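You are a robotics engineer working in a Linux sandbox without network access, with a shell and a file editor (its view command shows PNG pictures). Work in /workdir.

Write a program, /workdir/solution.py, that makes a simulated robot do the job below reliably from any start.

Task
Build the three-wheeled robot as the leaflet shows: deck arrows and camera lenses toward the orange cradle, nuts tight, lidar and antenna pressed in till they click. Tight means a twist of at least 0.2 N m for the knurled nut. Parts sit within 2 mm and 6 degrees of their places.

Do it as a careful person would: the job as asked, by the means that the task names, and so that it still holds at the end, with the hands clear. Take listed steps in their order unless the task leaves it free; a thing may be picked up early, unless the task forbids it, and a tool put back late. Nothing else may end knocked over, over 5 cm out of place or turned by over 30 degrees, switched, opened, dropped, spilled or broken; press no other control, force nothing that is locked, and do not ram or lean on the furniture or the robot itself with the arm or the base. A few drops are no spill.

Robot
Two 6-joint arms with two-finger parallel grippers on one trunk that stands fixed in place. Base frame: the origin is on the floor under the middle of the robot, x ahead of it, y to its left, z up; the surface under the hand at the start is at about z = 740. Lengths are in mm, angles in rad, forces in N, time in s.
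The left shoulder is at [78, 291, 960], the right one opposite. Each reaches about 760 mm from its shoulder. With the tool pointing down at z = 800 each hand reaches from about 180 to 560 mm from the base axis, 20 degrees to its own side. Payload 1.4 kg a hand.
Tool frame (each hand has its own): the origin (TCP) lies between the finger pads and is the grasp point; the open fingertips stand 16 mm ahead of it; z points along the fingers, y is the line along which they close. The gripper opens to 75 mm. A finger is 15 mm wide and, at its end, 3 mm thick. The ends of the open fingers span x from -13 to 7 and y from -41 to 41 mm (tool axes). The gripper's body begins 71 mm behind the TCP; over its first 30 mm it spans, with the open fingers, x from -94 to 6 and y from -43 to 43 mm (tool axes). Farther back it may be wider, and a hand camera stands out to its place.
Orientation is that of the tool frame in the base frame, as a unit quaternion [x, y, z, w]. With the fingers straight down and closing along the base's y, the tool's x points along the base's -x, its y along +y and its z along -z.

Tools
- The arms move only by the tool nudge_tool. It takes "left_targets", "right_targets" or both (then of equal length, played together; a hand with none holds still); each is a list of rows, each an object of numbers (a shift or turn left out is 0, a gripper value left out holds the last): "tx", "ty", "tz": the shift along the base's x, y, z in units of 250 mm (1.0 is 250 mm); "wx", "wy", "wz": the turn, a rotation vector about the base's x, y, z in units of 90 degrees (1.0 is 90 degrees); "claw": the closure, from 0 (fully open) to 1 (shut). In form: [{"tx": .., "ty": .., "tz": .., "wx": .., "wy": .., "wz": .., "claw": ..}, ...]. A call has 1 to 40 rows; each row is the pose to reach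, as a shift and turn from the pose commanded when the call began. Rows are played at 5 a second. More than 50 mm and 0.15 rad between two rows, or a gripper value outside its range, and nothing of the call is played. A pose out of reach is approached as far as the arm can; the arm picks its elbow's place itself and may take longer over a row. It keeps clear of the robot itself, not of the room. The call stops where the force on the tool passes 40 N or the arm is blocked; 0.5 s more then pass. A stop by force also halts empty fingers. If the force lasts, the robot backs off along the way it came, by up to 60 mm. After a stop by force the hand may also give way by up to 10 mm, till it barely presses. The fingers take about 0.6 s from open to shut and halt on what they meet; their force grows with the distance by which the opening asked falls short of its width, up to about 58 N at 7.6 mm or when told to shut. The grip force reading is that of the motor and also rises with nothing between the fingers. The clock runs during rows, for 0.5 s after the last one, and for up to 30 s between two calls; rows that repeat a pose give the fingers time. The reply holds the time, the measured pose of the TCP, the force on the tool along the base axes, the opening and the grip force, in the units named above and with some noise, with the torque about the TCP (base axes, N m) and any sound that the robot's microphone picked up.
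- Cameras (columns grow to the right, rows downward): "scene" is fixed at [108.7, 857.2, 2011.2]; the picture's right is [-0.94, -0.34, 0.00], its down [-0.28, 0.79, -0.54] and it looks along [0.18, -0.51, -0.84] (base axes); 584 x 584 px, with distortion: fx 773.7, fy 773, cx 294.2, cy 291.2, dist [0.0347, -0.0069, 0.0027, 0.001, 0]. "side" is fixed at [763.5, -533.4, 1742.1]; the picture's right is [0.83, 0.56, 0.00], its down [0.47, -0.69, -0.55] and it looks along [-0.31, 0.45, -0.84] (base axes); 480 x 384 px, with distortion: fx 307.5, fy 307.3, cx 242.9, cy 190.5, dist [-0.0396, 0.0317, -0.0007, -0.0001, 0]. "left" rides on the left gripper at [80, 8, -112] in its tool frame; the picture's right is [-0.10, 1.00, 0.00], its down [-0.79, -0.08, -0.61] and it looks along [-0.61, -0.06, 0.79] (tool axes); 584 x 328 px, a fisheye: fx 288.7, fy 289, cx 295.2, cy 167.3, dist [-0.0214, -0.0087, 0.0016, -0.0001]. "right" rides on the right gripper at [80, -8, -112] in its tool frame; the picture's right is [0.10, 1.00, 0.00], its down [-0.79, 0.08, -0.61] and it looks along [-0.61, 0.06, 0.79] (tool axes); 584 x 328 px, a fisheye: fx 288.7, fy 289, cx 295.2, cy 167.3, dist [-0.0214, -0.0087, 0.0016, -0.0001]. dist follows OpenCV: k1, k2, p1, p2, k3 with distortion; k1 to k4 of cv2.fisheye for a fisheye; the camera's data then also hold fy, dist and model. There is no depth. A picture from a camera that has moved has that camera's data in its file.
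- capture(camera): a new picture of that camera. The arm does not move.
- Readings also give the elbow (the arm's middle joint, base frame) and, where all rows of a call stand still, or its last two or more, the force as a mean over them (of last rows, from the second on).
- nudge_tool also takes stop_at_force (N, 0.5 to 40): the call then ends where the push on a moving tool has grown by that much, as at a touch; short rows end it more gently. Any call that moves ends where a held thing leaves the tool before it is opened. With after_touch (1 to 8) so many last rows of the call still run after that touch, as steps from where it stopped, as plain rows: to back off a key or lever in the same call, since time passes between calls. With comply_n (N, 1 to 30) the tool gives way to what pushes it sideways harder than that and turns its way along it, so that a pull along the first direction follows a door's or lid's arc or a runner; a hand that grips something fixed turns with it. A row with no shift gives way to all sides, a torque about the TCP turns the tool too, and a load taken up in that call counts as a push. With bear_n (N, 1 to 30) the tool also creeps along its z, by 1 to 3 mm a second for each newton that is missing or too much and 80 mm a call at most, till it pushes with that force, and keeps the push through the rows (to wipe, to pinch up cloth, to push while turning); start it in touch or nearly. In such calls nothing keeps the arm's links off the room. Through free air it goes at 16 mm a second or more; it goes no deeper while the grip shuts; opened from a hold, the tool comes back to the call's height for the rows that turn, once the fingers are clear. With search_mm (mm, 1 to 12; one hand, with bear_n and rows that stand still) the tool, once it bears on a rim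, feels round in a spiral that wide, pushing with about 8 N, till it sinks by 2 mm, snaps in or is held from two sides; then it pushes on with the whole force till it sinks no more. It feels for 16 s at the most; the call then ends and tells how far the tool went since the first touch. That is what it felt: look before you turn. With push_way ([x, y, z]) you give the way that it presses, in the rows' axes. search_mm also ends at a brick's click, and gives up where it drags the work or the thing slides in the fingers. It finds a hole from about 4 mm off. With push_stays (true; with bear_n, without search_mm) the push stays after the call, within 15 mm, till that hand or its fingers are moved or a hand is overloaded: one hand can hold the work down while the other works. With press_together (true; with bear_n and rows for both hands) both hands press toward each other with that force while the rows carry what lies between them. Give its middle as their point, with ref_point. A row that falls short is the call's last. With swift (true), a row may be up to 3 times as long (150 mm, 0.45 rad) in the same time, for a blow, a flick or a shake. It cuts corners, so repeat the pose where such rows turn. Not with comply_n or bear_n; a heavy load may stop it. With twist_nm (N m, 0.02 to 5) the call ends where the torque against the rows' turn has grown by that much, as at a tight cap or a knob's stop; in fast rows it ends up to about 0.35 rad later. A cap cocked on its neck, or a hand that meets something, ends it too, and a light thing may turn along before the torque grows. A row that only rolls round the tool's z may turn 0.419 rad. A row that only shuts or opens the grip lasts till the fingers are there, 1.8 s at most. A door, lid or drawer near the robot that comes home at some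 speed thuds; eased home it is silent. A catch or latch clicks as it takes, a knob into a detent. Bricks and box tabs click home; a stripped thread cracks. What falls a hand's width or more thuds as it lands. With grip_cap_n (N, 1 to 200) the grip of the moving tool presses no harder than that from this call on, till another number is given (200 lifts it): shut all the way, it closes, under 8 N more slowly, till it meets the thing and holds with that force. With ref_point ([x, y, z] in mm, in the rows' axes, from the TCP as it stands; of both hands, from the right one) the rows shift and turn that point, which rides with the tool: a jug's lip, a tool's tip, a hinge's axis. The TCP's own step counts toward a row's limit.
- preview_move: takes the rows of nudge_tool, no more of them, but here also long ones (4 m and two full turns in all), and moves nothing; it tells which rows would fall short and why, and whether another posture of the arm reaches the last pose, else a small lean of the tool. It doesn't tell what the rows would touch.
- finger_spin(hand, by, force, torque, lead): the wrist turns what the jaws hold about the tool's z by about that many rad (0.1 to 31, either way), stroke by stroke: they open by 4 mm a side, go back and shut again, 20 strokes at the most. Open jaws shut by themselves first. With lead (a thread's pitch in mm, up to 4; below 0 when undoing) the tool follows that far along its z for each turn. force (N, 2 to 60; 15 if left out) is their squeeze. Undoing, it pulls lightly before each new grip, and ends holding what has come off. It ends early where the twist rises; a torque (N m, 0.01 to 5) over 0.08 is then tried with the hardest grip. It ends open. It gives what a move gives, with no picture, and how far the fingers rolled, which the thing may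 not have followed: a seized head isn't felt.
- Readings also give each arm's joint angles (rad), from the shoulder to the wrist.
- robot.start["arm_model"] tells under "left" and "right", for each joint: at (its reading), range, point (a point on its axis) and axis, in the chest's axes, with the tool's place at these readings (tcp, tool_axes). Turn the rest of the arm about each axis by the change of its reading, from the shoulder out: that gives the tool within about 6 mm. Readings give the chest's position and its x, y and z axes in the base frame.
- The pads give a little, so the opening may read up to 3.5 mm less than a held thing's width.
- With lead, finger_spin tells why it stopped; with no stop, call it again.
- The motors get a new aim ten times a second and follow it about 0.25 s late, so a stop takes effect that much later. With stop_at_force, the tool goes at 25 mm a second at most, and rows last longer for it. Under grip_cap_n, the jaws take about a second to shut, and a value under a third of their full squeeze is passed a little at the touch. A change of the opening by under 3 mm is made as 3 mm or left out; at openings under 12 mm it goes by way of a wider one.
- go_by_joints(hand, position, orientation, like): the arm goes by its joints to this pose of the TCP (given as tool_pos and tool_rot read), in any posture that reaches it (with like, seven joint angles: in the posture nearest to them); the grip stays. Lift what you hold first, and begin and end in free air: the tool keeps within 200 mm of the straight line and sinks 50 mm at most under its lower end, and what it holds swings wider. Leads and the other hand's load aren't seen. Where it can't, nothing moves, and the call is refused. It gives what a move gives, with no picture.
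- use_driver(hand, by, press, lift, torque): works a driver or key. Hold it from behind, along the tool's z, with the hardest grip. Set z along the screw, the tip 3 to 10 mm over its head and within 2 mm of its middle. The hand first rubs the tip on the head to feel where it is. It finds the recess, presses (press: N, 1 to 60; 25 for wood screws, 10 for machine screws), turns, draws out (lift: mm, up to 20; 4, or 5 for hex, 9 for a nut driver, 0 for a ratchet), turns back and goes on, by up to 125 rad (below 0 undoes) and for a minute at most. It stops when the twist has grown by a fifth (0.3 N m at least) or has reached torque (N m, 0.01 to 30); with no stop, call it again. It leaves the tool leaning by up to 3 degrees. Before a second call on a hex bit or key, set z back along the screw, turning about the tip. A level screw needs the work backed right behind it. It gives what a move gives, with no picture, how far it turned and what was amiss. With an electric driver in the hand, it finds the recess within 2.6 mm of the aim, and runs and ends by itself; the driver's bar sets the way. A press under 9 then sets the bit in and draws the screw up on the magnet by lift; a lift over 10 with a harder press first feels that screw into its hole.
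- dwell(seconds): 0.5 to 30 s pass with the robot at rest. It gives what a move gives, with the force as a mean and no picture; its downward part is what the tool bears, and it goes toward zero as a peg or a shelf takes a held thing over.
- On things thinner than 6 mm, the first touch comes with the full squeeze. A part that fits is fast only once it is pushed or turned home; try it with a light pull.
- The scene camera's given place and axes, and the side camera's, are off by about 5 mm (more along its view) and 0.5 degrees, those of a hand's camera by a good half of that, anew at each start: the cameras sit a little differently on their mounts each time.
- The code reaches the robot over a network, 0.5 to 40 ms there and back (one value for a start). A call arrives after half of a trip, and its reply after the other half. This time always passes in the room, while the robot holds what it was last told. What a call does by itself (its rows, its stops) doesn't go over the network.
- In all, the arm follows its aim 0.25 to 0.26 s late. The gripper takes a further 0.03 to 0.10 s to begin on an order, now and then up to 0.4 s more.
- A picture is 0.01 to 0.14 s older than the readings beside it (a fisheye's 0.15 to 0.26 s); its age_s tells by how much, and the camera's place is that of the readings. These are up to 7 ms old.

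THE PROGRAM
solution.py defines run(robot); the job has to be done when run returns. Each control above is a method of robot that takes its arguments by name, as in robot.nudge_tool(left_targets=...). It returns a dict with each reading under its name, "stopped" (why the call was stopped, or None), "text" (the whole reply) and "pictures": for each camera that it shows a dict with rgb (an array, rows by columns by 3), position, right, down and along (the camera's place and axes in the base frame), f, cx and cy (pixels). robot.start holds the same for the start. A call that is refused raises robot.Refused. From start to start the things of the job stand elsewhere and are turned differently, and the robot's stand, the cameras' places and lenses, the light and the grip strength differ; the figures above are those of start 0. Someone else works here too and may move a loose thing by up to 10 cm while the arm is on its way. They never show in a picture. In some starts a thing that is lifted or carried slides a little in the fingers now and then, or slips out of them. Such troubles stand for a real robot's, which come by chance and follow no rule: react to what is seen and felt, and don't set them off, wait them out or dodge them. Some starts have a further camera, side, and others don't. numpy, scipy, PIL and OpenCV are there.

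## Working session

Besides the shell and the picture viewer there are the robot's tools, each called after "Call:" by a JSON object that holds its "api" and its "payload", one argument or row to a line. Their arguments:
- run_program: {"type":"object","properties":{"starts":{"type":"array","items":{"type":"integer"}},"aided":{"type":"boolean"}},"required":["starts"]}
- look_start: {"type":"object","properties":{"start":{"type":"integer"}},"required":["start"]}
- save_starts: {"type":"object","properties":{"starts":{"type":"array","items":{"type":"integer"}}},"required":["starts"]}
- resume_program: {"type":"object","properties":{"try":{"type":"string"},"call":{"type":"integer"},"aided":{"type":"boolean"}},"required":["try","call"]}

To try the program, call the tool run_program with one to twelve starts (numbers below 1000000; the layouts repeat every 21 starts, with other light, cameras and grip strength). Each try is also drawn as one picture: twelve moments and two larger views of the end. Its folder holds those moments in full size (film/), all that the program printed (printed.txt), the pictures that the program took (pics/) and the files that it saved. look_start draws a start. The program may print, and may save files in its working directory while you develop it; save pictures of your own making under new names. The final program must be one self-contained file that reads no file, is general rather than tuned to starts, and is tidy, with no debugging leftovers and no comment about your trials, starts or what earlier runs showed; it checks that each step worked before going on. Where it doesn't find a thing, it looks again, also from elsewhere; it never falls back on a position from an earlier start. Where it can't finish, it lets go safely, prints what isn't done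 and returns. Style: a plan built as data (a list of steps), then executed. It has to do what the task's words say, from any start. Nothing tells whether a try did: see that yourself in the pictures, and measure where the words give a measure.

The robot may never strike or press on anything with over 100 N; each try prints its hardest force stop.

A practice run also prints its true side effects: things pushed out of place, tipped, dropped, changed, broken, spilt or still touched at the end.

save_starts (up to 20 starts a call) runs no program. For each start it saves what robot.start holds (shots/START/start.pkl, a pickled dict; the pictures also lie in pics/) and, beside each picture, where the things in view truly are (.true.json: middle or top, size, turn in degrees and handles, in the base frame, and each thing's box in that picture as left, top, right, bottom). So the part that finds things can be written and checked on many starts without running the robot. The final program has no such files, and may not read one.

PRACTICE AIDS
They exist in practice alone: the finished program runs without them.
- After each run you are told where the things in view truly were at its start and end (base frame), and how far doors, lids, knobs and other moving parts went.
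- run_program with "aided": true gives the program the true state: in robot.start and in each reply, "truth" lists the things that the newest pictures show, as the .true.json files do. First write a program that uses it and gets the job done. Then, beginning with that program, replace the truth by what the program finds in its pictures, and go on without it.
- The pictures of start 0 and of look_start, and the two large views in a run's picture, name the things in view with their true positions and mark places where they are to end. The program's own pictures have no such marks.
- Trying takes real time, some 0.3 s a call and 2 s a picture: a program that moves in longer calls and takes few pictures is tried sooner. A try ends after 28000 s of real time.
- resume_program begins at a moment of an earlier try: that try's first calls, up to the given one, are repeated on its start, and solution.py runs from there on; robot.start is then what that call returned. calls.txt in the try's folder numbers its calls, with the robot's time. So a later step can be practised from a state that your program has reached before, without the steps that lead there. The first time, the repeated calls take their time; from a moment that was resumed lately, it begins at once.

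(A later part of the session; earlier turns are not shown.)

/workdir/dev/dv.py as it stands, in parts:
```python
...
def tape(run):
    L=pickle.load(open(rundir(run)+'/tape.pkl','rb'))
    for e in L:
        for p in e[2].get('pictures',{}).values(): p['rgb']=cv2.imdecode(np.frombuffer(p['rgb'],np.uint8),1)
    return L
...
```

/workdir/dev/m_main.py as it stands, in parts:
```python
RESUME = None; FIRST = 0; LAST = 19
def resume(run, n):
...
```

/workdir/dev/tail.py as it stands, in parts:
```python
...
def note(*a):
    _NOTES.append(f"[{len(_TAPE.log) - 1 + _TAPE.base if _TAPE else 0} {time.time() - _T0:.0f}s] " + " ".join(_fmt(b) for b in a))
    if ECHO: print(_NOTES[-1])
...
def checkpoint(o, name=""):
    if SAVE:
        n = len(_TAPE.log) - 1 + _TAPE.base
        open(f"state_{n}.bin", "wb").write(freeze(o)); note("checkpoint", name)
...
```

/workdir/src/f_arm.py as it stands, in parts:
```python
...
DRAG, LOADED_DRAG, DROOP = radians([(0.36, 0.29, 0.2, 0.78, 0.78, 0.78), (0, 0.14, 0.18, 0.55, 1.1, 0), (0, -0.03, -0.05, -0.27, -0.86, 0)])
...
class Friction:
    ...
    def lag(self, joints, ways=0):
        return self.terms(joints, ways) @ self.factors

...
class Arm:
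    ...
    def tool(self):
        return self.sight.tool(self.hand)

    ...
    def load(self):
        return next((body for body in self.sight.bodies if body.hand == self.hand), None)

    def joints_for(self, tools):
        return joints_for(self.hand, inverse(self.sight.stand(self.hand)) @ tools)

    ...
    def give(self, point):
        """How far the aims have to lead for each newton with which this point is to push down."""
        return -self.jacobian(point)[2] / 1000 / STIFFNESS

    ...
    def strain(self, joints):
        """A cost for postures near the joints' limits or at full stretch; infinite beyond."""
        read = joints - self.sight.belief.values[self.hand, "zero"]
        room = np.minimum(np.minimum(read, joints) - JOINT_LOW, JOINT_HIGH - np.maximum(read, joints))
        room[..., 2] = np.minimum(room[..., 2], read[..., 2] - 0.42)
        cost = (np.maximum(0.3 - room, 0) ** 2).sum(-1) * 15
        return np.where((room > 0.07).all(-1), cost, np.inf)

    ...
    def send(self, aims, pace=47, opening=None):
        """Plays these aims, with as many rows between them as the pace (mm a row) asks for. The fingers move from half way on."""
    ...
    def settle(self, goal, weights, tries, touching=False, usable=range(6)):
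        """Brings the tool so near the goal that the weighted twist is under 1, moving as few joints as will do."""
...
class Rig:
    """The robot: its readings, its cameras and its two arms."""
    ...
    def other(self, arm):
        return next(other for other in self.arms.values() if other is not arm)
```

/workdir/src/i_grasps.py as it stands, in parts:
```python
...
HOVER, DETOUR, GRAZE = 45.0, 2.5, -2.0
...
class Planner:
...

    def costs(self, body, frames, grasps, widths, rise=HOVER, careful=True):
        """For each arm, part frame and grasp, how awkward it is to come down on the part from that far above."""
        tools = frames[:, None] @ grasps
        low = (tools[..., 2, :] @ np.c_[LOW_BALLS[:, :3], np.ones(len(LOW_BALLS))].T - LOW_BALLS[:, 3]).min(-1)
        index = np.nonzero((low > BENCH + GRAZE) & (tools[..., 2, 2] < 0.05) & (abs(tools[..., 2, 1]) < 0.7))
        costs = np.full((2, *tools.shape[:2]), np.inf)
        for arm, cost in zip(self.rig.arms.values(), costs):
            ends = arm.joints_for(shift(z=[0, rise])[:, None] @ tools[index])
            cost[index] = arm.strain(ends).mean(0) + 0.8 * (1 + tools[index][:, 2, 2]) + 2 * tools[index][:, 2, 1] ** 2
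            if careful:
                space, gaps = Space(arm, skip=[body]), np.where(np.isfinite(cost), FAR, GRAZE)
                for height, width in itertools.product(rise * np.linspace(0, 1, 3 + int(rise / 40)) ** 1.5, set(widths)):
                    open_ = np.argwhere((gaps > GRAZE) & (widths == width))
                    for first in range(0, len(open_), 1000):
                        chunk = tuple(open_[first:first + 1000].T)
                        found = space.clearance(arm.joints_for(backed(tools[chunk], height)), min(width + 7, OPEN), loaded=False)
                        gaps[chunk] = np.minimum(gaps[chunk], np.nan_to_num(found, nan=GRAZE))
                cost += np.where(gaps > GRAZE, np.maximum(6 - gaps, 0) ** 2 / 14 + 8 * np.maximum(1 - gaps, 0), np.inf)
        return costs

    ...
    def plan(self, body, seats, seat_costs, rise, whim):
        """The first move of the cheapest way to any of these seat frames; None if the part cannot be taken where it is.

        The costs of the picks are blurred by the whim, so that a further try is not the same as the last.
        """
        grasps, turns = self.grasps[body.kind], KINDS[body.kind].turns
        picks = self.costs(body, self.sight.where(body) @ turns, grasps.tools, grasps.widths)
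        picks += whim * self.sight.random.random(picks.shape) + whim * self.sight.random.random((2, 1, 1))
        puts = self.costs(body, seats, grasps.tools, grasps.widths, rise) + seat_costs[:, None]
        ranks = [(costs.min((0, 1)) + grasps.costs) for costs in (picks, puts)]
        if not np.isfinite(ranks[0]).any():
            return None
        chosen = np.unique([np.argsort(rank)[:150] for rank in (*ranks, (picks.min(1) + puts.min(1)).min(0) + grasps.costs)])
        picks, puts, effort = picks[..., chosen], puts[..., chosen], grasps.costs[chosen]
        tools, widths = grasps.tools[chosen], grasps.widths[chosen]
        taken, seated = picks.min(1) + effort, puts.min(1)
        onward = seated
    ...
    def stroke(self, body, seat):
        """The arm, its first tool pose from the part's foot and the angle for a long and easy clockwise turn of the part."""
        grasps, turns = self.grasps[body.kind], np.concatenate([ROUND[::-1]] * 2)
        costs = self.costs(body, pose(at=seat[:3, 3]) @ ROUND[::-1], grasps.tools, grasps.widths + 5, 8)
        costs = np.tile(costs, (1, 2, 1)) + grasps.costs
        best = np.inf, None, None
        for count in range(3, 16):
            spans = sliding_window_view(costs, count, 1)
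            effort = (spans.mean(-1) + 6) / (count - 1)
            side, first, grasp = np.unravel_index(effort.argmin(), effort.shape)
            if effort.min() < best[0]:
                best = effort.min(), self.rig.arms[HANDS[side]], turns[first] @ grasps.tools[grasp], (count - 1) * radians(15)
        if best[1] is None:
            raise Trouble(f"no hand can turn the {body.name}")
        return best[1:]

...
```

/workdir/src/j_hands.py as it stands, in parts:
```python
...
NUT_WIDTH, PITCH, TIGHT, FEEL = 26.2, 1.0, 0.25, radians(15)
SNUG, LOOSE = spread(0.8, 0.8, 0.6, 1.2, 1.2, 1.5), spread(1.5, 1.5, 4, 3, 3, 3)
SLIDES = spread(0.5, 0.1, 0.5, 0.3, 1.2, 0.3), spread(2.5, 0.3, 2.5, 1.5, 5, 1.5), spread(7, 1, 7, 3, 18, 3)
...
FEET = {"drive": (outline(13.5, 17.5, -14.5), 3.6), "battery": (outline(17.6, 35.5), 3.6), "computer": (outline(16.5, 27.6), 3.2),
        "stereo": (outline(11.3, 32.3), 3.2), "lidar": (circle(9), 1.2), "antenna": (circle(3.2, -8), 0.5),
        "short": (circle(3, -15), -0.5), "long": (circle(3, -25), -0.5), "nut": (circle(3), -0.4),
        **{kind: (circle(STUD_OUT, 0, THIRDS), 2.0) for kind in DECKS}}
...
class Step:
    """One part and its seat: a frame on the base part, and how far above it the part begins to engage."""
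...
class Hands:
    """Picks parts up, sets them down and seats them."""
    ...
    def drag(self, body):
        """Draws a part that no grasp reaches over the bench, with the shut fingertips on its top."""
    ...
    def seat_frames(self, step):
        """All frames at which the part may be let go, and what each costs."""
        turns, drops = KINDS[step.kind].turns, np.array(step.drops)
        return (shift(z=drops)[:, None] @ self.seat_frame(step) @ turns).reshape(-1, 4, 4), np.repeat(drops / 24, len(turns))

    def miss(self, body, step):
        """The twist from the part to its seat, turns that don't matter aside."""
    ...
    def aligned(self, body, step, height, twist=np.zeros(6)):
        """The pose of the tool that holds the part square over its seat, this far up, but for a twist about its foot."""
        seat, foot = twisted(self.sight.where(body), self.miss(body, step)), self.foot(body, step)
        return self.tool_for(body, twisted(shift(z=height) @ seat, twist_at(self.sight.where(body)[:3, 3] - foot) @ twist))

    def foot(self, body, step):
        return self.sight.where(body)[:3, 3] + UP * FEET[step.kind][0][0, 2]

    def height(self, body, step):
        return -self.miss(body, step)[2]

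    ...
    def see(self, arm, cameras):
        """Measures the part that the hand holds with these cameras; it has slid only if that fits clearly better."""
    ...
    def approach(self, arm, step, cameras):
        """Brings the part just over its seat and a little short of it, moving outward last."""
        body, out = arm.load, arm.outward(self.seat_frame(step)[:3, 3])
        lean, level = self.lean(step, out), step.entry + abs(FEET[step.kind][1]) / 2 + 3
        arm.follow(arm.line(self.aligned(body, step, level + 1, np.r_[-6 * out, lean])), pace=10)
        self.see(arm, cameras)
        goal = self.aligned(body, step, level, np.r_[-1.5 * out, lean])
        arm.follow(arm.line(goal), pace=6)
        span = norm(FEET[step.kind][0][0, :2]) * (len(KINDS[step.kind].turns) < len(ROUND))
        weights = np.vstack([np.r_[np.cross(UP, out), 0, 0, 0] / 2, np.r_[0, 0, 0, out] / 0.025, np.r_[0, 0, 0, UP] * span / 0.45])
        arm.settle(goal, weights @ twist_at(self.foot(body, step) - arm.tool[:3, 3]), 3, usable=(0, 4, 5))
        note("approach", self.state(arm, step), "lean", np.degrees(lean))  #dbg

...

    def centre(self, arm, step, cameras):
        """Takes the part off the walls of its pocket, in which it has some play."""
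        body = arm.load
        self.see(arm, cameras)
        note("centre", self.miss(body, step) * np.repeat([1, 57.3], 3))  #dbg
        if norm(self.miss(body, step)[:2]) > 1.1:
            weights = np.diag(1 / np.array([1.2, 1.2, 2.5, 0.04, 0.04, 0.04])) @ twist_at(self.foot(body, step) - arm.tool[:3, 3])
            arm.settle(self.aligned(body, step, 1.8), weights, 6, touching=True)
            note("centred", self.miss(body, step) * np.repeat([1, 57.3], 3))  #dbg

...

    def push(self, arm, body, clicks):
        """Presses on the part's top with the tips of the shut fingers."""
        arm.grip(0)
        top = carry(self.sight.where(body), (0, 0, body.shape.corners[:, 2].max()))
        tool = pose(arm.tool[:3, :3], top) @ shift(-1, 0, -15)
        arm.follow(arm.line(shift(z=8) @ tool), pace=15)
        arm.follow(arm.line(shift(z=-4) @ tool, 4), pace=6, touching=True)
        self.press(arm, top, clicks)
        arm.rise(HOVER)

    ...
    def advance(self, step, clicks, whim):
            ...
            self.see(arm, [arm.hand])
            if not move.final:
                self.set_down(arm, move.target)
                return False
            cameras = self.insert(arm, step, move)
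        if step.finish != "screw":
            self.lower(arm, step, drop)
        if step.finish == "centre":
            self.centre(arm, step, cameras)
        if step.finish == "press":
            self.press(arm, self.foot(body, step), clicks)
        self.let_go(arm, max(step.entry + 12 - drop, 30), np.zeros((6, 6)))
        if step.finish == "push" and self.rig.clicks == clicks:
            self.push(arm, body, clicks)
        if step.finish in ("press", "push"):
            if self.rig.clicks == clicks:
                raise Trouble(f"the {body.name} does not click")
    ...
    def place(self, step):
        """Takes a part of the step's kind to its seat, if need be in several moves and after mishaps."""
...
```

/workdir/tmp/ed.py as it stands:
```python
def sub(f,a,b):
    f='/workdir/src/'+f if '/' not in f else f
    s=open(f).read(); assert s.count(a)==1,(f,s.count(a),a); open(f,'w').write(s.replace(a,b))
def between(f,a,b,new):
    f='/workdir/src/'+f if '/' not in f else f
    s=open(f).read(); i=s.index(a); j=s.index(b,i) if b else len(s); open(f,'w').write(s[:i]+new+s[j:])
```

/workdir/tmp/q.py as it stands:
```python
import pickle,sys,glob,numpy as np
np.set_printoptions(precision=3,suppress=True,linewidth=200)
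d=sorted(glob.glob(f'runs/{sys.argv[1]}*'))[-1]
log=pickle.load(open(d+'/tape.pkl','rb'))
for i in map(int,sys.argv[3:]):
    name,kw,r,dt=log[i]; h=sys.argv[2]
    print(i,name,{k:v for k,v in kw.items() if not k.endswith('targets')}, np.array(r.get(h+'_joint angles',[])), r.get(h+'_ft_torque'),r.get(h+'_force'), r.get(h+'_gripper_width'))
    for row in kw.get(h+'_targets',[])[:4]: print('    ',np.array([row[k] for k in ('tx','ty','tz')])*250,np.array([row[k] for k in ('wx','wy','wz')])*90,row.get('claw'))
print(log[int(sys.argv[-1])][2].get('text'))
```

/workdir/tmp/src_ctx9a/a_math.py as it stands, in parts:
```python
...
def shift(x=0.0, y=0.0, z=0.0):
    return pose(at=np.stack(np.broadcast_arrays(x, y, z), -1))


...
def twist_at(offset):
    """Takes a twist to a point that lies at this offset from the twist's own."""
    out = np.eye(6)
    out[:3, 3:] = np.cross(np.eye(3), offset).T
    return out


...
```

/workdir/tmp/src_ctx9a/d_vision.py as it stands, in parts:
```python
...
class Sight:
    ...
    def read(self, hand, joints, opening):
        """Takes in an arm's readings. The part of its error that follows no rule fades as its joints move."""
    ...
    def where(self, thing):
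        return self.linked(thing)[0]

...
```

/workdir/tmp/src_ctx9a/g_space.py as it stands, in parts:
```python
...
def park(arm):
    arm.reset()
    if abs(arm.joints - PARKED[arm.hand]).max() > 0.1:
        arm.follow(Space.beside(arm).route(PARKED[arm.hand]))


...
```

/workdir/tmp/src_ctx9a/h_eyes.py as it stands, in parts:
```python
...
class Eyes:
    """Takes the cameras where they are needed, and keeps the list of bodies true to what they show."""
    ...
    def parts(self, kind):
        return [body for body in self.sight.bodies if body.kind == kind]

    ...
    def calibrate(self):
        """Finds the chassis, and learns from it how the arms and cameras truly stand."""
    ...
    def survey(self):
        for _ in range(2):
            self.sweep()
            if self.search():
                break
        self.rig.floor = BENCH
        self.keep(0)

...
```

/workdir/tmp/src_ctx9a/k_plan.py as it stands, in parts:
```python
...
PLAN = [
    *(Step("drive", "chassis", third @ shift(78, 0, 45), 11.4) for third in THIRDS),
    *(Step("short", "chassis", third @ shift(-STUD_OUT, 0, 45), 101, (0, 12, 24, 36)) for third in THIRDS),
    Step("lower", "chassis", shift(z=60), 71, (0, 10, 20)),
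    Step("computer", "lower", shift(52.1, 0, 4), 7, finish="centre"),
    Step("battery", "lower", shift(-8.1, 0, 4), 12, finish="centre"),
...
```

```bash
cd /workdir; grep -H "TEXT" runs/02[6789]*/notes.txt | grep -v "stops so far" | cut -c1-150 | head; cat > tmp/q2.py <<'EOF'
import pickle,sys,glob,numpy as np
d=sorted(glob.glob(f'runs/{sys.argv[1]}*'))[-1]
log=pickle.load(open(d+'/tape.pkl','rb')); h=sys.argv[2]
for a in sys.argv[3:]:
  lo,hi=map(int,a.split('-'))
  for i in range(lo,hi+1):
    name,kw,r,dt=log[i]
    if name!='capture': print(i,name[:5],len(kw.get(h+'_targets',[])),r.get(h+'_tool_pos'),'F',r.get(h+'_force'),'M',r.get(h+'_ft_torque'),r.get(h+'_gripper_width'))
EOF
python tmp/q2.py 029 left 423-432 505-513; sed -n 1,30p tmp/crop.py
```

```text
runs/026_start14/notes.txt:[89 63s] TEXT (heard: snap)
runs/026_start14/notes.txt:[184 202s] TEXT (heard: snap)
runs/027_start11/notes.txt:[137 293s] TEXT (left hand out of reach, approached as far as the arm can: row 16 (row 16: the arm would meet the other arm
runs/027_start11/notes.txt:[141 299s] TEXT (right hand out of reach, approached as far as the arm can: row 2 (row 2: the arm would meet the other arm;
runs/027_start11/notes.txt:[174 361s] TEXT (the left forearm leant on something, up to 5 N)
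runs/027_start11/notes.txt:[363 714s] TEXT (right hand out of reach, approached as far as the arm can: row 2 (row 2: the arm would meet the robot's bo
runs/027_start11/notes.txt:[368 723s] TEXT (right hand out of reach, approached as far as the arm can: row 10 (row 10: the arm would meet the robot's 
runs/028_start16/notes.txt:[85 218s] TEXT (left hand out of reach, approached as far as the arm can: row 5 (row 5: the arm would meet the other arm; s
runs/028_start16/notes.txt:[87 224s] TEXT (left hand out of reach, approached as far as the arm can: row 10 (row 10: joint 4 at its end (1 is at the s
runs/028_start16/notes.txt:[89 226s] TEXT (left hand out of reach, approached as far as the arm can: row 3 (row 3: joint 4 at its end (1 is at the sho
423 nudge 6 [434.1, -27.6, 853.1] F [0.6, 0.1, 1.9] M [0.02, 0.05, 0.06] 35.5
424 nudge 7 [437.6, -23.1, 846.7] F [-2.9, -0.8, 0.2] M [0.12, 0.03, -0.04] 35.5
425 nudge 7 [433.7, -25.3, 847.7] F [6.3, -4.6, 1.5] M [0.1, 0.09, -0.06] 35.5
426 nudge 8 [435.2, -22.9, 845.9] F [-4.2, 2.0, 2.1] M [0.04, -0.08, -0.01] 35.5
427 dwell 0 [435.2, -22.9, 845.9] F [-4.9, 2.3, 1.7] M [0.07, -0.07, -0.02] 35.5
430 nudge 2 [435.3, -23.4, 847.0] F [-1.6, 0.7, -1.7] M [0.02, -0.05, 0.01] 35.5
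431 nudge 2 [435.5, -23.2, 847.1] F [0.9, -1.0, -0.5] M [0.01, -0.06, 0.02] 45.2
432 nudge 9 [435.7, -22.7, 875.7] F [-0.1, 0.0, -2.6] M [-0.01, -0.05, 0.04] 45.2
505 nudge 2 [435.9, -21.5, 845.6] F [0.9, -1.5, 0.2] M [0.06, 0.05, 0.04] 35.5
506 nudge 5 [434.4, -23.1, 844.6] F [0.6, 1.9, 4.9] M [-0.01, 0.05, -0.12] 35.5
507 dwell 0 [434.4, -23.2, 844.5] F [1.5, -0.1, 4.4] M [0.01, 0.09, -0.1] 35.5
509 nudge 3 [434.5, -23.7, 842.3] F [1.3, -0.2, 6.0] M [0.02, 0.12, 0.04] 35.5
510 nudge 3 [433.7, -24.2, 842.3] F [-0.1, 1.8, 3.9] M [0.08, -0.02, -0.07] 35.5
511 nudge 2 [435.0, -23.5, 843.3] F [-1.5, 1.8, -1.3] M [-0.09, -0.05, -0.04] 35.5
512 nudge 2 [435.1, -23.5, 843.5] F [-0.4, -0.4, -1.3] M [0.06, -0.03, 0.0] 45.2
513 nudge 9 [435.5, -23.3, 873.9] F [0.9, -0.7, -2.7] M [-0.02, -0.08, 0.01] 45.2
# crop.py RUN state_call kind half scale calls... : crops round a body's place in a saved state (with its edges at that state's pose, camera by readings)
exec(open('/workdir/dev/dv.py').read()); ECHO=False
import re
run,n,kind,half,sc=sys.argv[1],int(sys.argv[2]),sys.argv[3],int(sys.argv[4]),float(sys.argv[5]); L=tape(run)
base=int(re.match(r'\[(\d+)',open(rundir(run)+'/notes.txt').read())[1]); base=base if 'RESUME=' in open(rundir(run)+'/solution.py').read()[-400:] else 0
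eyes=state(run,n); S=eyes.sight; ims=[]; calls=list(map(int,sys.argv[6:]))
step=PLAN[int(kind)]; hands=Hands.__new__(Hands); hands.eyes,hands.rig,hands.sight=eyes,eyes.rig,S
for i in range(n+1,max(calls)+1):
    name,kw,r,_=L[i-base]
    if name!='capture':
        if 'refused' not in r: eyes.rig.take_in(r)
    elif i in calls:
        p=S.take(kw['camera'],r['pictures'][kw['camera']])
        for b in S.bodies:
            if b is eyes.chassis or b.seated and b.kind in DECKS: S.fit(p,b)
        body=S.add(step.kind,hands.seat_frame(step),spread(*[.01]*6))
        c=p.pixels(carry(inverse(S.where(p))@S.where(body),body.shape.middle)).astype(int)
        row=[]
        for bodies in ([],[body]):
            im=np.pad(draw(S,p,bodies,int(sc)),((500,500),(500,500),(0,0))); x,y=c*int(sc)+500; h=half*int(sc); im=im[y-h:y+h,x-h:x+h].copy()
            cv2.putText(im,f'{i} {kw["camera"]}',(4,14),0,.5,(255,255,0),1); row.append(im)
        ims.append(np.vstack(row)); S.forget(body)
sheet(ims,len(ims))
```

```bash
cd /workdir; python - <<'EOF'
exec(open('tmp/ed.py').read())
f='src/j_hands.py'
between(f,'    def centre(self','    def push(self','''    def centre(self, arm, step, cameras, clicks):
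        """Takes the part off the walls of its pocket, in which it has some play, and presses it home if it sits tight."""
        body = arm.load
        self.see(arm, cameras)
        note("centre", self.miss(body, step) * np.repeat([1, 57.3], 3))  #dbg
        high = self.height(body, step) > 1.2
        if norm(self.miss(body, step)[:2]) > 1.1:
            weights = np.diag(1 / np.array([1.2, 1.2, 2.5, 0.04, 0.04, 0.04])) @ twist_at(self.foot(body, step) - arm.tool[:3, 3])
            arm.settle(self.aligned(body, step, 1.8), weights, 6, touching=True)
            note("centred", self.miss(body, step) * np.repeat([1, 57.3], 3))  #dbg
        for forces in (FORCES[:2], FORCES[1:4], FORCES[2:6]):
            if high:
                self.press(arm, self.foot(body, step), clicks, forces)
                cameras = [arm.hand]
                self.see(arm, cameras)
                high = self.height(body, step) > 1.5
                note("pressed", self.miss(body, step) * np.repeat([1, 57.3], 3))  #dbg
        return cameras

    def press(self, arm, point, clicks, forces=FORCES):
        """Pushes straight down at this point, harder and harder, till there have been more than so many clicks."""
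        park(self.rig.other(arm))
        push = arm.give(point)
        start = arm.reading + arm.friction.lag(arm.joints, np.sign(push) * (abs(push) > 2e-4))
        for force in forces:
            if self.rig.clicks == clicks:
                arm.send([start + push * force] * 2, pace=20)
                note("press", force, arm.tool[:3, 3], "F", self.rig.reply[arm.hand + "_force"], self.rig.reply[arm.hand + "_ft_torque"], "lag", np.degrees(arm.aim - arm.reading), self.rig.clicks - clicks)  #dbg
        arm.send([start], pace=35)

''')
sub(f,'            self.centre(arm, step, cameras)','            cameras = self.centre(arm, step, cameras, clicks)')
sub(f,'SNUG, LOOSE =','FORCES = (5, 11, 17, 23, 28, 32, 35)\nSNUG, LOOSE =')
sub(f,'''level = self.lean(step, out), step.entry + abs(FEET[step.kind][1]) / 2 + 3
''','''level = self.lean(step, out), step.entry + abs(FEET[step.kind][1]) / 2 + 3
        for _ in range(3):
            if not np.isfinite(arm.strain(arm.joints_for(self.aligned(body, step, level, np.r_[3 * out, lean])))):
                lean = 0.6 * lean
''')
f='src/i_grasps.py'
sub(f,'rise=HOVER, careful=True):','rise=HOVER, careful=True, stretch=8):')
sub(f,'''            if careful:
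''','''            cost[index] += stretch * np.maximum(1.05 - np.nan_to_num(ends[..., 2]).min(0), 0) ** 2
            if careful:
''')
sub(f,'puts = self.costs(body, seats, grasps.tools, grasps.widths, rise) +','puts = self.costs(body, seats, grasps.tools, grasps.widths, rise, stretch=50) +')
sub(f,'grasps.widths + 5, 8)','grasps.widths + 5, 8, stretch=0)')
EOF
cat > dev/m_x5.py <<'EOF'
exec(open("/workdir/dev/m_main.py").read())
STEPS = (); MAX_MISHAPS = 1; TIME_CAP = 900
def dev_main(robot):
    if RESUME: eyes = resume(*RESUME)
    else:
        eyes = Eyes(Rig(robot)); eyes.calibrate(); eyes.survey(); checkpoint(eyes, "surveyed")
    hands = Hands(eyes)
    for k in (7, 8, 18):
        step = PLAN[k]
        for _ in range(3):
            body = eyes.parts(step.kind)[0]
            if hands.planner.plan(body, *hands.seat_frames(Step(step.kind, "chassis", shift(z=64), 7)), 20, 0): break
            note("=== DRAG", step.kind, eyes.sight.where(body)[:3, 3])
            hands.drag(body); note("now at", eyes.sight.where(eyes.parts(step.kind)[0])[:3].round(2).tolist())
    for k in STEPS:
        note("=== STEP", k); hands.place(PLAN[k]); checkpoint(eyes)
EOF
python dev/build.py dev/m_x5.py "STEPS=(13,)"
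```

```text
built 2614 lines
```

Call:
{"api": "run_program", "payload": {
  "starts": [13],
  "aided": true
}}

```text
start 13: the program ran to its end; ended at 477 s after 277 calls; force stops 0; side effects: none; picture: runs/031_start13/film.png
truly, at the start (base frame, mm): drive unit middle [391.0, 440.0, 771.0], turned 180.0 degrees; drive unit middle [391.0, 355.0, 771.0], turned 180.0 degrees; drive unit middle [377.0, 565.0, 761.0], turned -77.0 degrees; short spacer middle [362.0, 17.0, 755.0], turned -129.0 degrees; short spacer middle [353.0, -272.0, 761.0], turned -28.0 degrees; short spacer middle [598.0, -266.0, 755.0], turned -124.0 degrees; long spacer middle [342.0, -108.0, 771.0], turned -134.0 degrees; long spacer middle [679.0, -279.0, 765.0], turned -99.0 degrees; long spacer middle [309.0, -198.0, 765.0], turned 96.0 degrees; lower deck middle [570.0, 315.0, 760.0], turned -90.0 degrees; upper deck middle [570.0, -155.0, 761.0], turned -90.0 degrees; robot battery middle [478.0, 459.0, 755.0], turned -80.0 degrees; robot computer middle [721.0, 526.0, 751.0], turned 74.0 degrees; stereo camera middle [780.0, -293.0, 754.0], turned 65.0 degrees; knurled nut middle [406.0, -240.0, 748.0], turned 175.0 degrees; knurled nut middle [374.0, 180.0, 748.0], turned -59.0 degrees
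truly, at the end (base frame, mm): drive unit middle [391.0, 440.0, 771.0], turned 180.0 degrees; drive unit middle [391.0, 355.0, 771.0], turned 180.0 degrees; drive unit middle [377.0, 565.0, 761.0], turned -77.0 degrees; short spacer middle [362.0, 17.0, 755.0], turned -129.0 degrees; short spacer middle [353.0, -272.0, 761.0], turned -28.0 degrees; short spacer middle [598.0, -266.0, 755.0], turned -124.0 degrees; long spacer middle [342.0, -108.0, 771.0], turned -134.0 degrees; long spacer middle [679.0, -279.0, 765.0], turned -99.0 degrees; long spacer middle [309.0, -198.0, 765.0], turned 96.0 degrees; lower deck middle [570.0, 315.0, 760.0], turned -90.0 degrees; upper deck middle [570.0, -155.0, 761.0], turned -90.0 degrees; robot battery middle [478.0, 459.0, 755.0], turned -80.0 degrees; robot computer middle [720.0, 525.0, 751.0], turned 76.0 degrees; stereo camera middle [784.0, -295.0, 754.0], turned 71.0 degrees; knurled nut middle [406.0, -240.0, 748.0], turned 175.0 degrees; knurled nut middle [562.0, 134.0, 877.0], turned -88.0 degrees
Trying again: the left arm was stopped: stopped in row 35 (left hand): the held thing left the tool; the commanded pose is now the measured one.
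Trying again: the nut is not on its stud.
n.py", line 2612, in dev_main
    note("=== STEP", k); hands.place(PLAN[k]); checkpoint(eyes)
                         ~~~~~~~~~~~^^^^^^^^^
  File "solution.py", line 2497, in place
    raise Trouble(f"the {KINDS[step.kind].name} could not be fitted")
<run_path>.Trouble: the nut could not be fitted

calls 277 pics 75 real 446s in calls 385s
```

```bash
cd /workdir; W=230 ./n 031 "rub\| see\|checkpoint\|gripped\|plan "
```

```text
/workdir/runs/031_start13
[61 104s] === DRAG computer [720.39 525.77 741.04]
[61 104s] drag left [-43.3 -25. 0. ] [17.54 75.6 52.65 -7.05 2.1 26.45] [ 16.35 63.85 77.62 -20.29 1.08 25.83]
[66 124s] touch [-0.59 -1.15 -0.64 -0.27 0.66 -0.07]
[68 128s] dragged [12.88 -1.41 20.84 0.99 -3.09 -0.52] F (7.50 2.40 -1.80)
[69 129s] relocate (computer) ([676.86 500.83 740.88])
[75 138s] now at ((-0.96 -0.26 0.03 719.89) (0.26 -0.96 -0.01 525.92) (0.03 -0.00 1.00 740.86))
[75 138s] === DRAG computer [719.89 525.92 740.86]
[75 139s] drag left [-77.27 -20.71 0. ] [21.12 76.44 50.54 -3.98 18.01 36.22] [ 22.11 58.67 88.37 -23.87 18.84 36.79]
[80 145s] touch [-0.58 -1.07 -1.2 -0.19 0.25 -0.05]
[82 148s] dragged [11.45 6.32 21.16 0.9 -2.89 0.36] F (5.80 1.10 -1.90)
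[83 149s] relocate (computer) ([642.2 505.29 740.93])
[89 159s] now at ((-0.97 -0.26 0.04 719.42) (0.26 -0.97 -0.01 526.00) (0.04 -0.00 1.00 741.04))
[89 159s] === DRAG computer [719.42 526. 741.04]
[89 159s] drag left [-77.27 -20.71 0. ] [21.13 76.34 50.74 -4.1 18.01 36.25] [ 22.13 58.63 88.48 -23.94 18.85 36.82]
[94 166s] touch [-1.44 -0.55 -1.63 -0.34 0.27 -0.27]
[96 169s] dragged [10.08 6.54 21.55 0.98 -2.94 0.32] F (6.10 1.50 -1.50)
[97 170s] relocate (computer) ([641.57 505.44 741.3 ])
[103 180s] now at ((-0.97 -0.25 0.03 719.22) (0.25 -0.97 -0.01 526.05) (0.03 -0.00 1.00 741.23))
[103 180s] === DRAG stereo [ 776.69 -293.86 737.7 ]
[103 180s] drag right [-43.3 -25. 0. ] [ -4.66 77.17 44.06 4.31 -29.35 -44.3 ] [ -7.69 65.31 68.39 -7.11 -31.8 -46.37]
[108 187s] touch [-4.29 -0.66 -4.67 0.06 1.07 0.02]
[110 191s] dragged [14.82 -4.29 27.39 -0.6 -4.39 0.05] F (7.70 -1.40 -2.10)
[111 192s] relocate (stereo) ([ 733.29 -318.88 737.4 ])
[117 202s] now at ((0.91 0.40 0.02 776.23) (-0.40 0.91 -0.01 -294.41) (-0.02 0.00 1.00 737.31))
[117 202s] === DRAG stereo [ 776.23 -294.41 737.31]
[117 202s] drag right [-43.3 -25. 0. ] [ -4.75 78.89 41.14 5.27 -29.48 -44.28] [ -7.77 66.45 66.77 -6.86 -31.93 -46.34]
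[122 209s] touch [-1.89 0.51 -1.2 0.05 1.09 0.03]
[124 213s] dragged [14.54 -5.31 27.31 -0.51 -4.28 0.04] F (8.30 -0.60 -1.80)
[125 215s] relocate (stereo) ([ 732.78 -319.27 737.43])
[131 224s] now at ((0.93 0.38 0.01 777.67) (-0.38 0.93 -0.01 -292.99) (-0.01 0.00 1.00 736.66))
[131 224s] === DRAG stereo [ 777.67 -292.99 736.66]
[131 224s] drag right [-43.3 -25. 0. ] [ -4.6 79.89 39.47 5.91 -29.37 -44.18] [ -7.6 67.04 65.95 -6.69 -31.8 -46.22]
[136 231s] touch [-2.85 -0.57 -2.75 0.08 0.94 0.01]
[138 234s] dragged [15.45 -4.81 27.1 -0.86 -4.36 0.16] F (7.80 -0.10 -1.60)
[139 236s] relocate (stereo) ([ 734.36 -317.8 736.87])
[145 246s] now at ((0.94 0.33 0.01 780.72) (-0.33 0.94 -0.02 -290.19) (-0.02 0.01 1.00 735.68))
[145 246s] === STEP 13
[145 246s] move left 26.20 True [588.96 79.12 864.71] [-29.05 24.48 140.85 -13.94 -25.51 -37.98] [-23.16 49.41 62.62 31.88 -4.34 -6.61]
[154 257s] pick miss [ 1.13 -0.73 0.57 -0.06 0.31 0.11] above 18.89 opening 42.20
[168 282s] approach [-0.61 1.17 4.14 -1.36 -3.9 0. ] lean [-1.01 -3.69 0. ]
[182 307s] verify 0.86 [ 0.07 0.09 0.44 0.2 0.28 -0. ] 0.86 [ 0.03 0.11 0.55 0.28 0.41 -0. ]
[191 317s] pick miss [ 2.29 0.69 0.04 -0.05 0.32 -0.04] above 20.59 opening 42.20
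[193 321s] turned 1 0.06 h 6.24 M (-0.02 -0.01 0.12) F (8.20 -3.60 -1.50) 25.70 15.10 lag [-0.41 -2.02 1.34 -0.46 1. 2.59] off [-8.14 0.3 5.97]
[194 331s] TEXT (stopped in row 35 (left hand): the held thing left the tool; the commanded pose is now the measured one)
[194 331s] TROUBLE the left arm was stopped: stopped in row 35 (left hand): the held thing left the tool; the commanded pose is now the measured one
[201 340s] relocate (nut) ([588.66 79.17 862.56])
[277 445s] TROUBLE the nut is not on its stud
[277 445s] Traceback (most recent call last):
 File "solution.py", line 2590, in run
 try: dev_main(_TAPE)
 ~~~~~~~~^^^^^^^
 File "solution.py", line 2612, in dev_main
 ~~~~~~~~~~~^^^^^^^^^
 File "solution.py", line 2497, in place
 raise Trouble(f"the {KINDS[step.kind].name} could not be fitted")
<run_path>.Trouble: the nut could not be fitted
```

View /workdir/runs/031_start13/film.png

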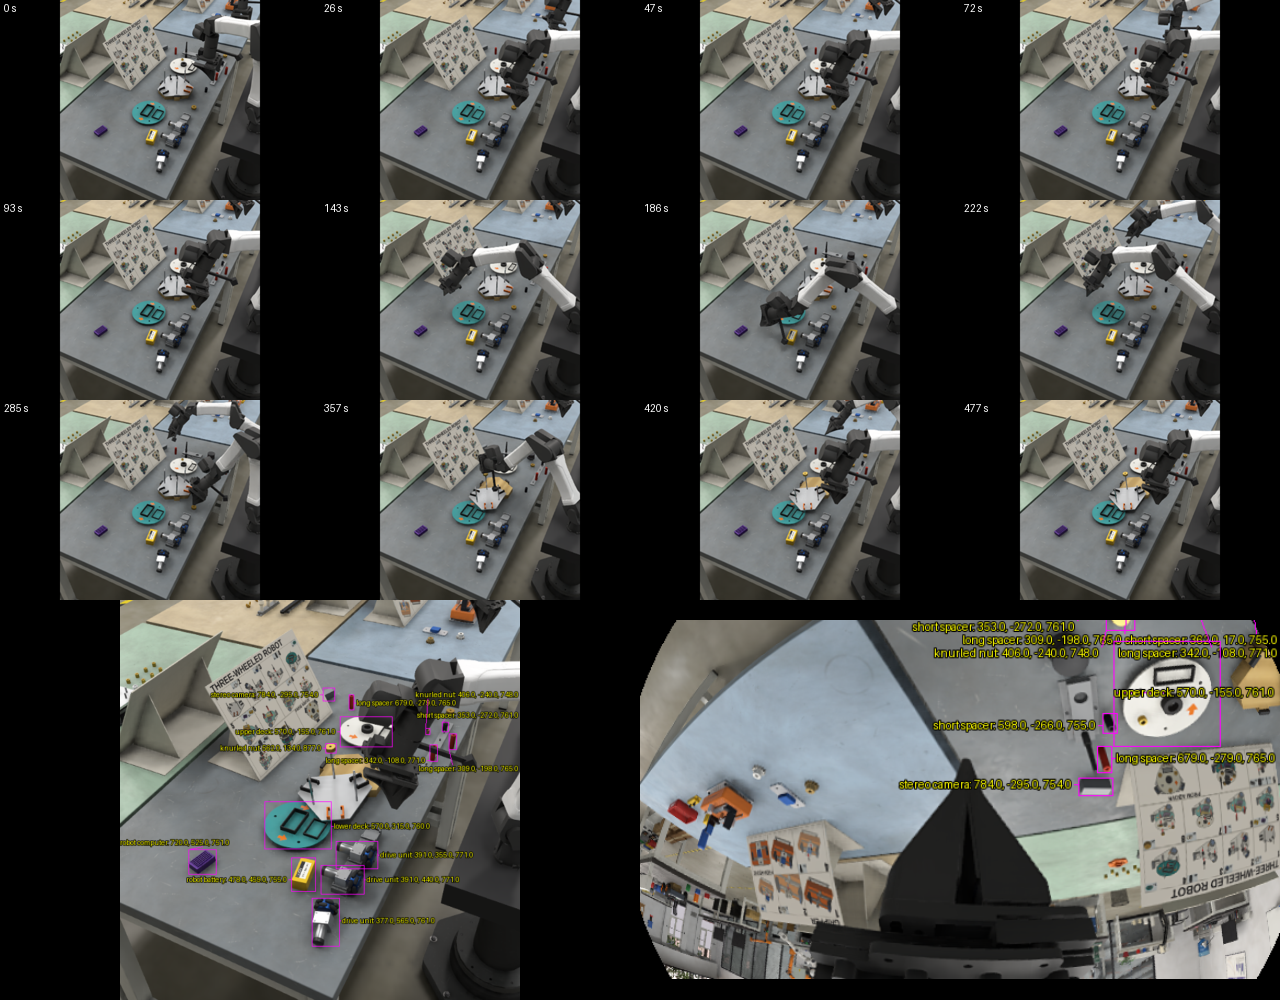

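```bash
cd /workdir; python tmp/q2.py 031 left 190-197; python tmp/q.py 031 left 191 192 193 194 | grep -v "^  \|^right\|^chest\|^left_\|^t:" | cut -c1-200; python - <<'EOF'
import pickle,numpy as np
np.set_printoptions(precision=1,suppress=True,linewidth=200)
log=pickle.load(open('/workdir/runs/031_start13/tape.pkl','rb'))
for i in (192,193,194):
  print(i)
  for row in log[i][1]['left_targets'][:18]: print('    ',np.array([row[k] for k in ('tx','ty','tz')])*250,np.array([row[k] for k in ('wx','wy','wz')])*90,row.get('claw'))
EOF
```

```text
190 nudge 3 [587.2, 82.1, 894.5] F [0.2, -0.3, 1.3] M [-0.03, -0.07, 0.07] 42.1
191 nudge 7 [589.2, 82.0, 876.7] F [0.0, -0.4, 2.7] M [-0.05, 0.04, 0.09] 42.1
192 nudge 8 [587.6, 78.4, 877.9] F [4.6, -5.7, -0.2] M [0.03, -0.02, 0.06] 42.1
193 nudge 8 [596.0, 81.9, 882.2] F [8.2, -3.6, -1.5] M [-0.02, -0.01, 0.12] 25.7
194 nudge 40 [595.8, 91.3, 870.5] F [2.8, -1.2, 0.5] M [0.16, 0.02, 0.02] 24.2
195 go_by 0 [597.8, 91.2, 871.5] F [-1.6, -0.3, -0.4] M [-0.02, -0.05, 0.04] 24.2
196 nudge 2 [597.2, 89.5, 871.9] F [-0.6, -0.2, -0.3] M [-0.01, -0.05, 0.12] 32.0
197 nudge 10 [596.0, 89.8, 916.6] F [-0.8, -0.3, -2.7] M [-0.01, -0.04, 0.04] 32.0
191 nudge_tool {} [ 0.384  0.63   0.     1.881 -0.541  1.552  0.017] [-0.05, 0.04, 0.09] [0.0, -0.4, 2.7] 42.1
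192 nudge_tool {'swift': True} [0.614 0.857 0.    1.335 0.202 2.564 0.747] [0.03, -0.02, 0.06] [4.6, -5.7, -0.2] 42.1
193 nudge_tool {'swift': True} [0.6   0.859 0.    1.326 0.176 2.562 0.759] [-0.02, -0.01, 0.12] [8.2, -3.6, -1.5] 25.7
194 nudge_tool {'swift': True} [ 0.286  0.67   0.     1.789 -0.419  1.234 -0.136] [0.16, 0.02, 0.02] [2.8, -1.2, 0.5] 24.2
left joints allow a turn about the tool's z of: [1.92, -2.094]
stopped in row 35 (left hand): the held thing left the tool; the commanded pose is now the measured one
192
     [ 2.2 -6.5  5.7] [-0.5  0.5  1. ] None
     [ 1.4 -8.6  4.8] [-0.6  1.1  2.4] None
     [  0.6 -10.7   5.8] [ 0.2  0.5 24.5] 0.43866666666666665
     [  0.4 -12.2   8.1] [ 1.1 -0.5 47.1] None
     [  0.7 -12.4  11.6] [ 2. -2. 69.] None
     [  1.5 -18.5  33.5] [-0.6 -0.4 67.4] None
     [ 5.3 -7.9 31.2] [-1.  -1.  53.3] 0.43866666666666665
     [ 5.3 -7.9 31.2] [-1.  -1.  53.3] None
193
     [ -1.2  -8.2 -17.3] [ 0.5  1.  -0.3] None
     [ -1.  -13.1 -21.4] [ 0.9  1.3 -1.1] None
     [ -4.9  -5.1 -19.3] [ 2.8  0.7 15.6] 0.43866666666666665
     [ -4.9  -5.1 -19.3] [ 2.8  0.7 15.6] None
     [ -4.9  -5.1 -19.3] [ 2.8  0.7 15.6] 0.6773333333333333
     [ -4.2 -11.2   2.6] [-0.   0.9 13.9] None
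     [-0.2 -0.6  0.3] [ 0.   0.1 -0.2] 0.6773333333333333
     [-0.2 -0.6  0.3] [ 0.   0.1 -0.2] None
194
     [ 3.1 -2.6  4.3] [-1.7 -1.6  0.7] None
     [ -4.3 -10.   -1.7] [ 0.  -0.1 -2.3] None
     [-0.6  1.7 -2.2] [  0.3  -1.  -20.2] 0.6773333333333333
     [-1.   4.2 -2.1] [  0.8  -1.7 -40.3] None
     [-0.8  6.8 -1.7] [  1.3  -2.3 -60.3] None
     [ -0.7   9.1 -26.6] [ -0.2   0.8 -80.5] None
     [ -0.2  10.6 -24.2] [  -1.2   -0.2 -100.6] None
     [  0.1  11.  -20.8] [  -2.4   -1.9 -119.9] None
     [0.9 4.6 0.6] [   0.9   -1.2 -118.2] None
     [-0.3  3.6 -1.8] [  1.   -1.8 -96.8] 0.43866666666666665
     [-2.1  1.7 -2.1] [  0.6  -2.1 -74.2] None
     [-3.7 -0.8 -1.9] [  0.1  -2.2 -51.6] None
     [ -4.7  -2.8 -27.1] [  0.7   1.7 -28.9] None
     [ -5.   -4.3 -24.8] [ 1.6  1.4 -6.3] None
     [ -4.7  -4.5 -21.3] [ 2.8  0.6 15.8] None
     [ 0.3 -0.6  0.3] [-0.1  0.7 13.9] None
     [-0.2  0.5 -2. ] [ 0.1 -0.4 -7.6] 0.6773333333333333
     [-0.9  2.9 -2.2] [  0.6  -1.4 -30.2] None
```

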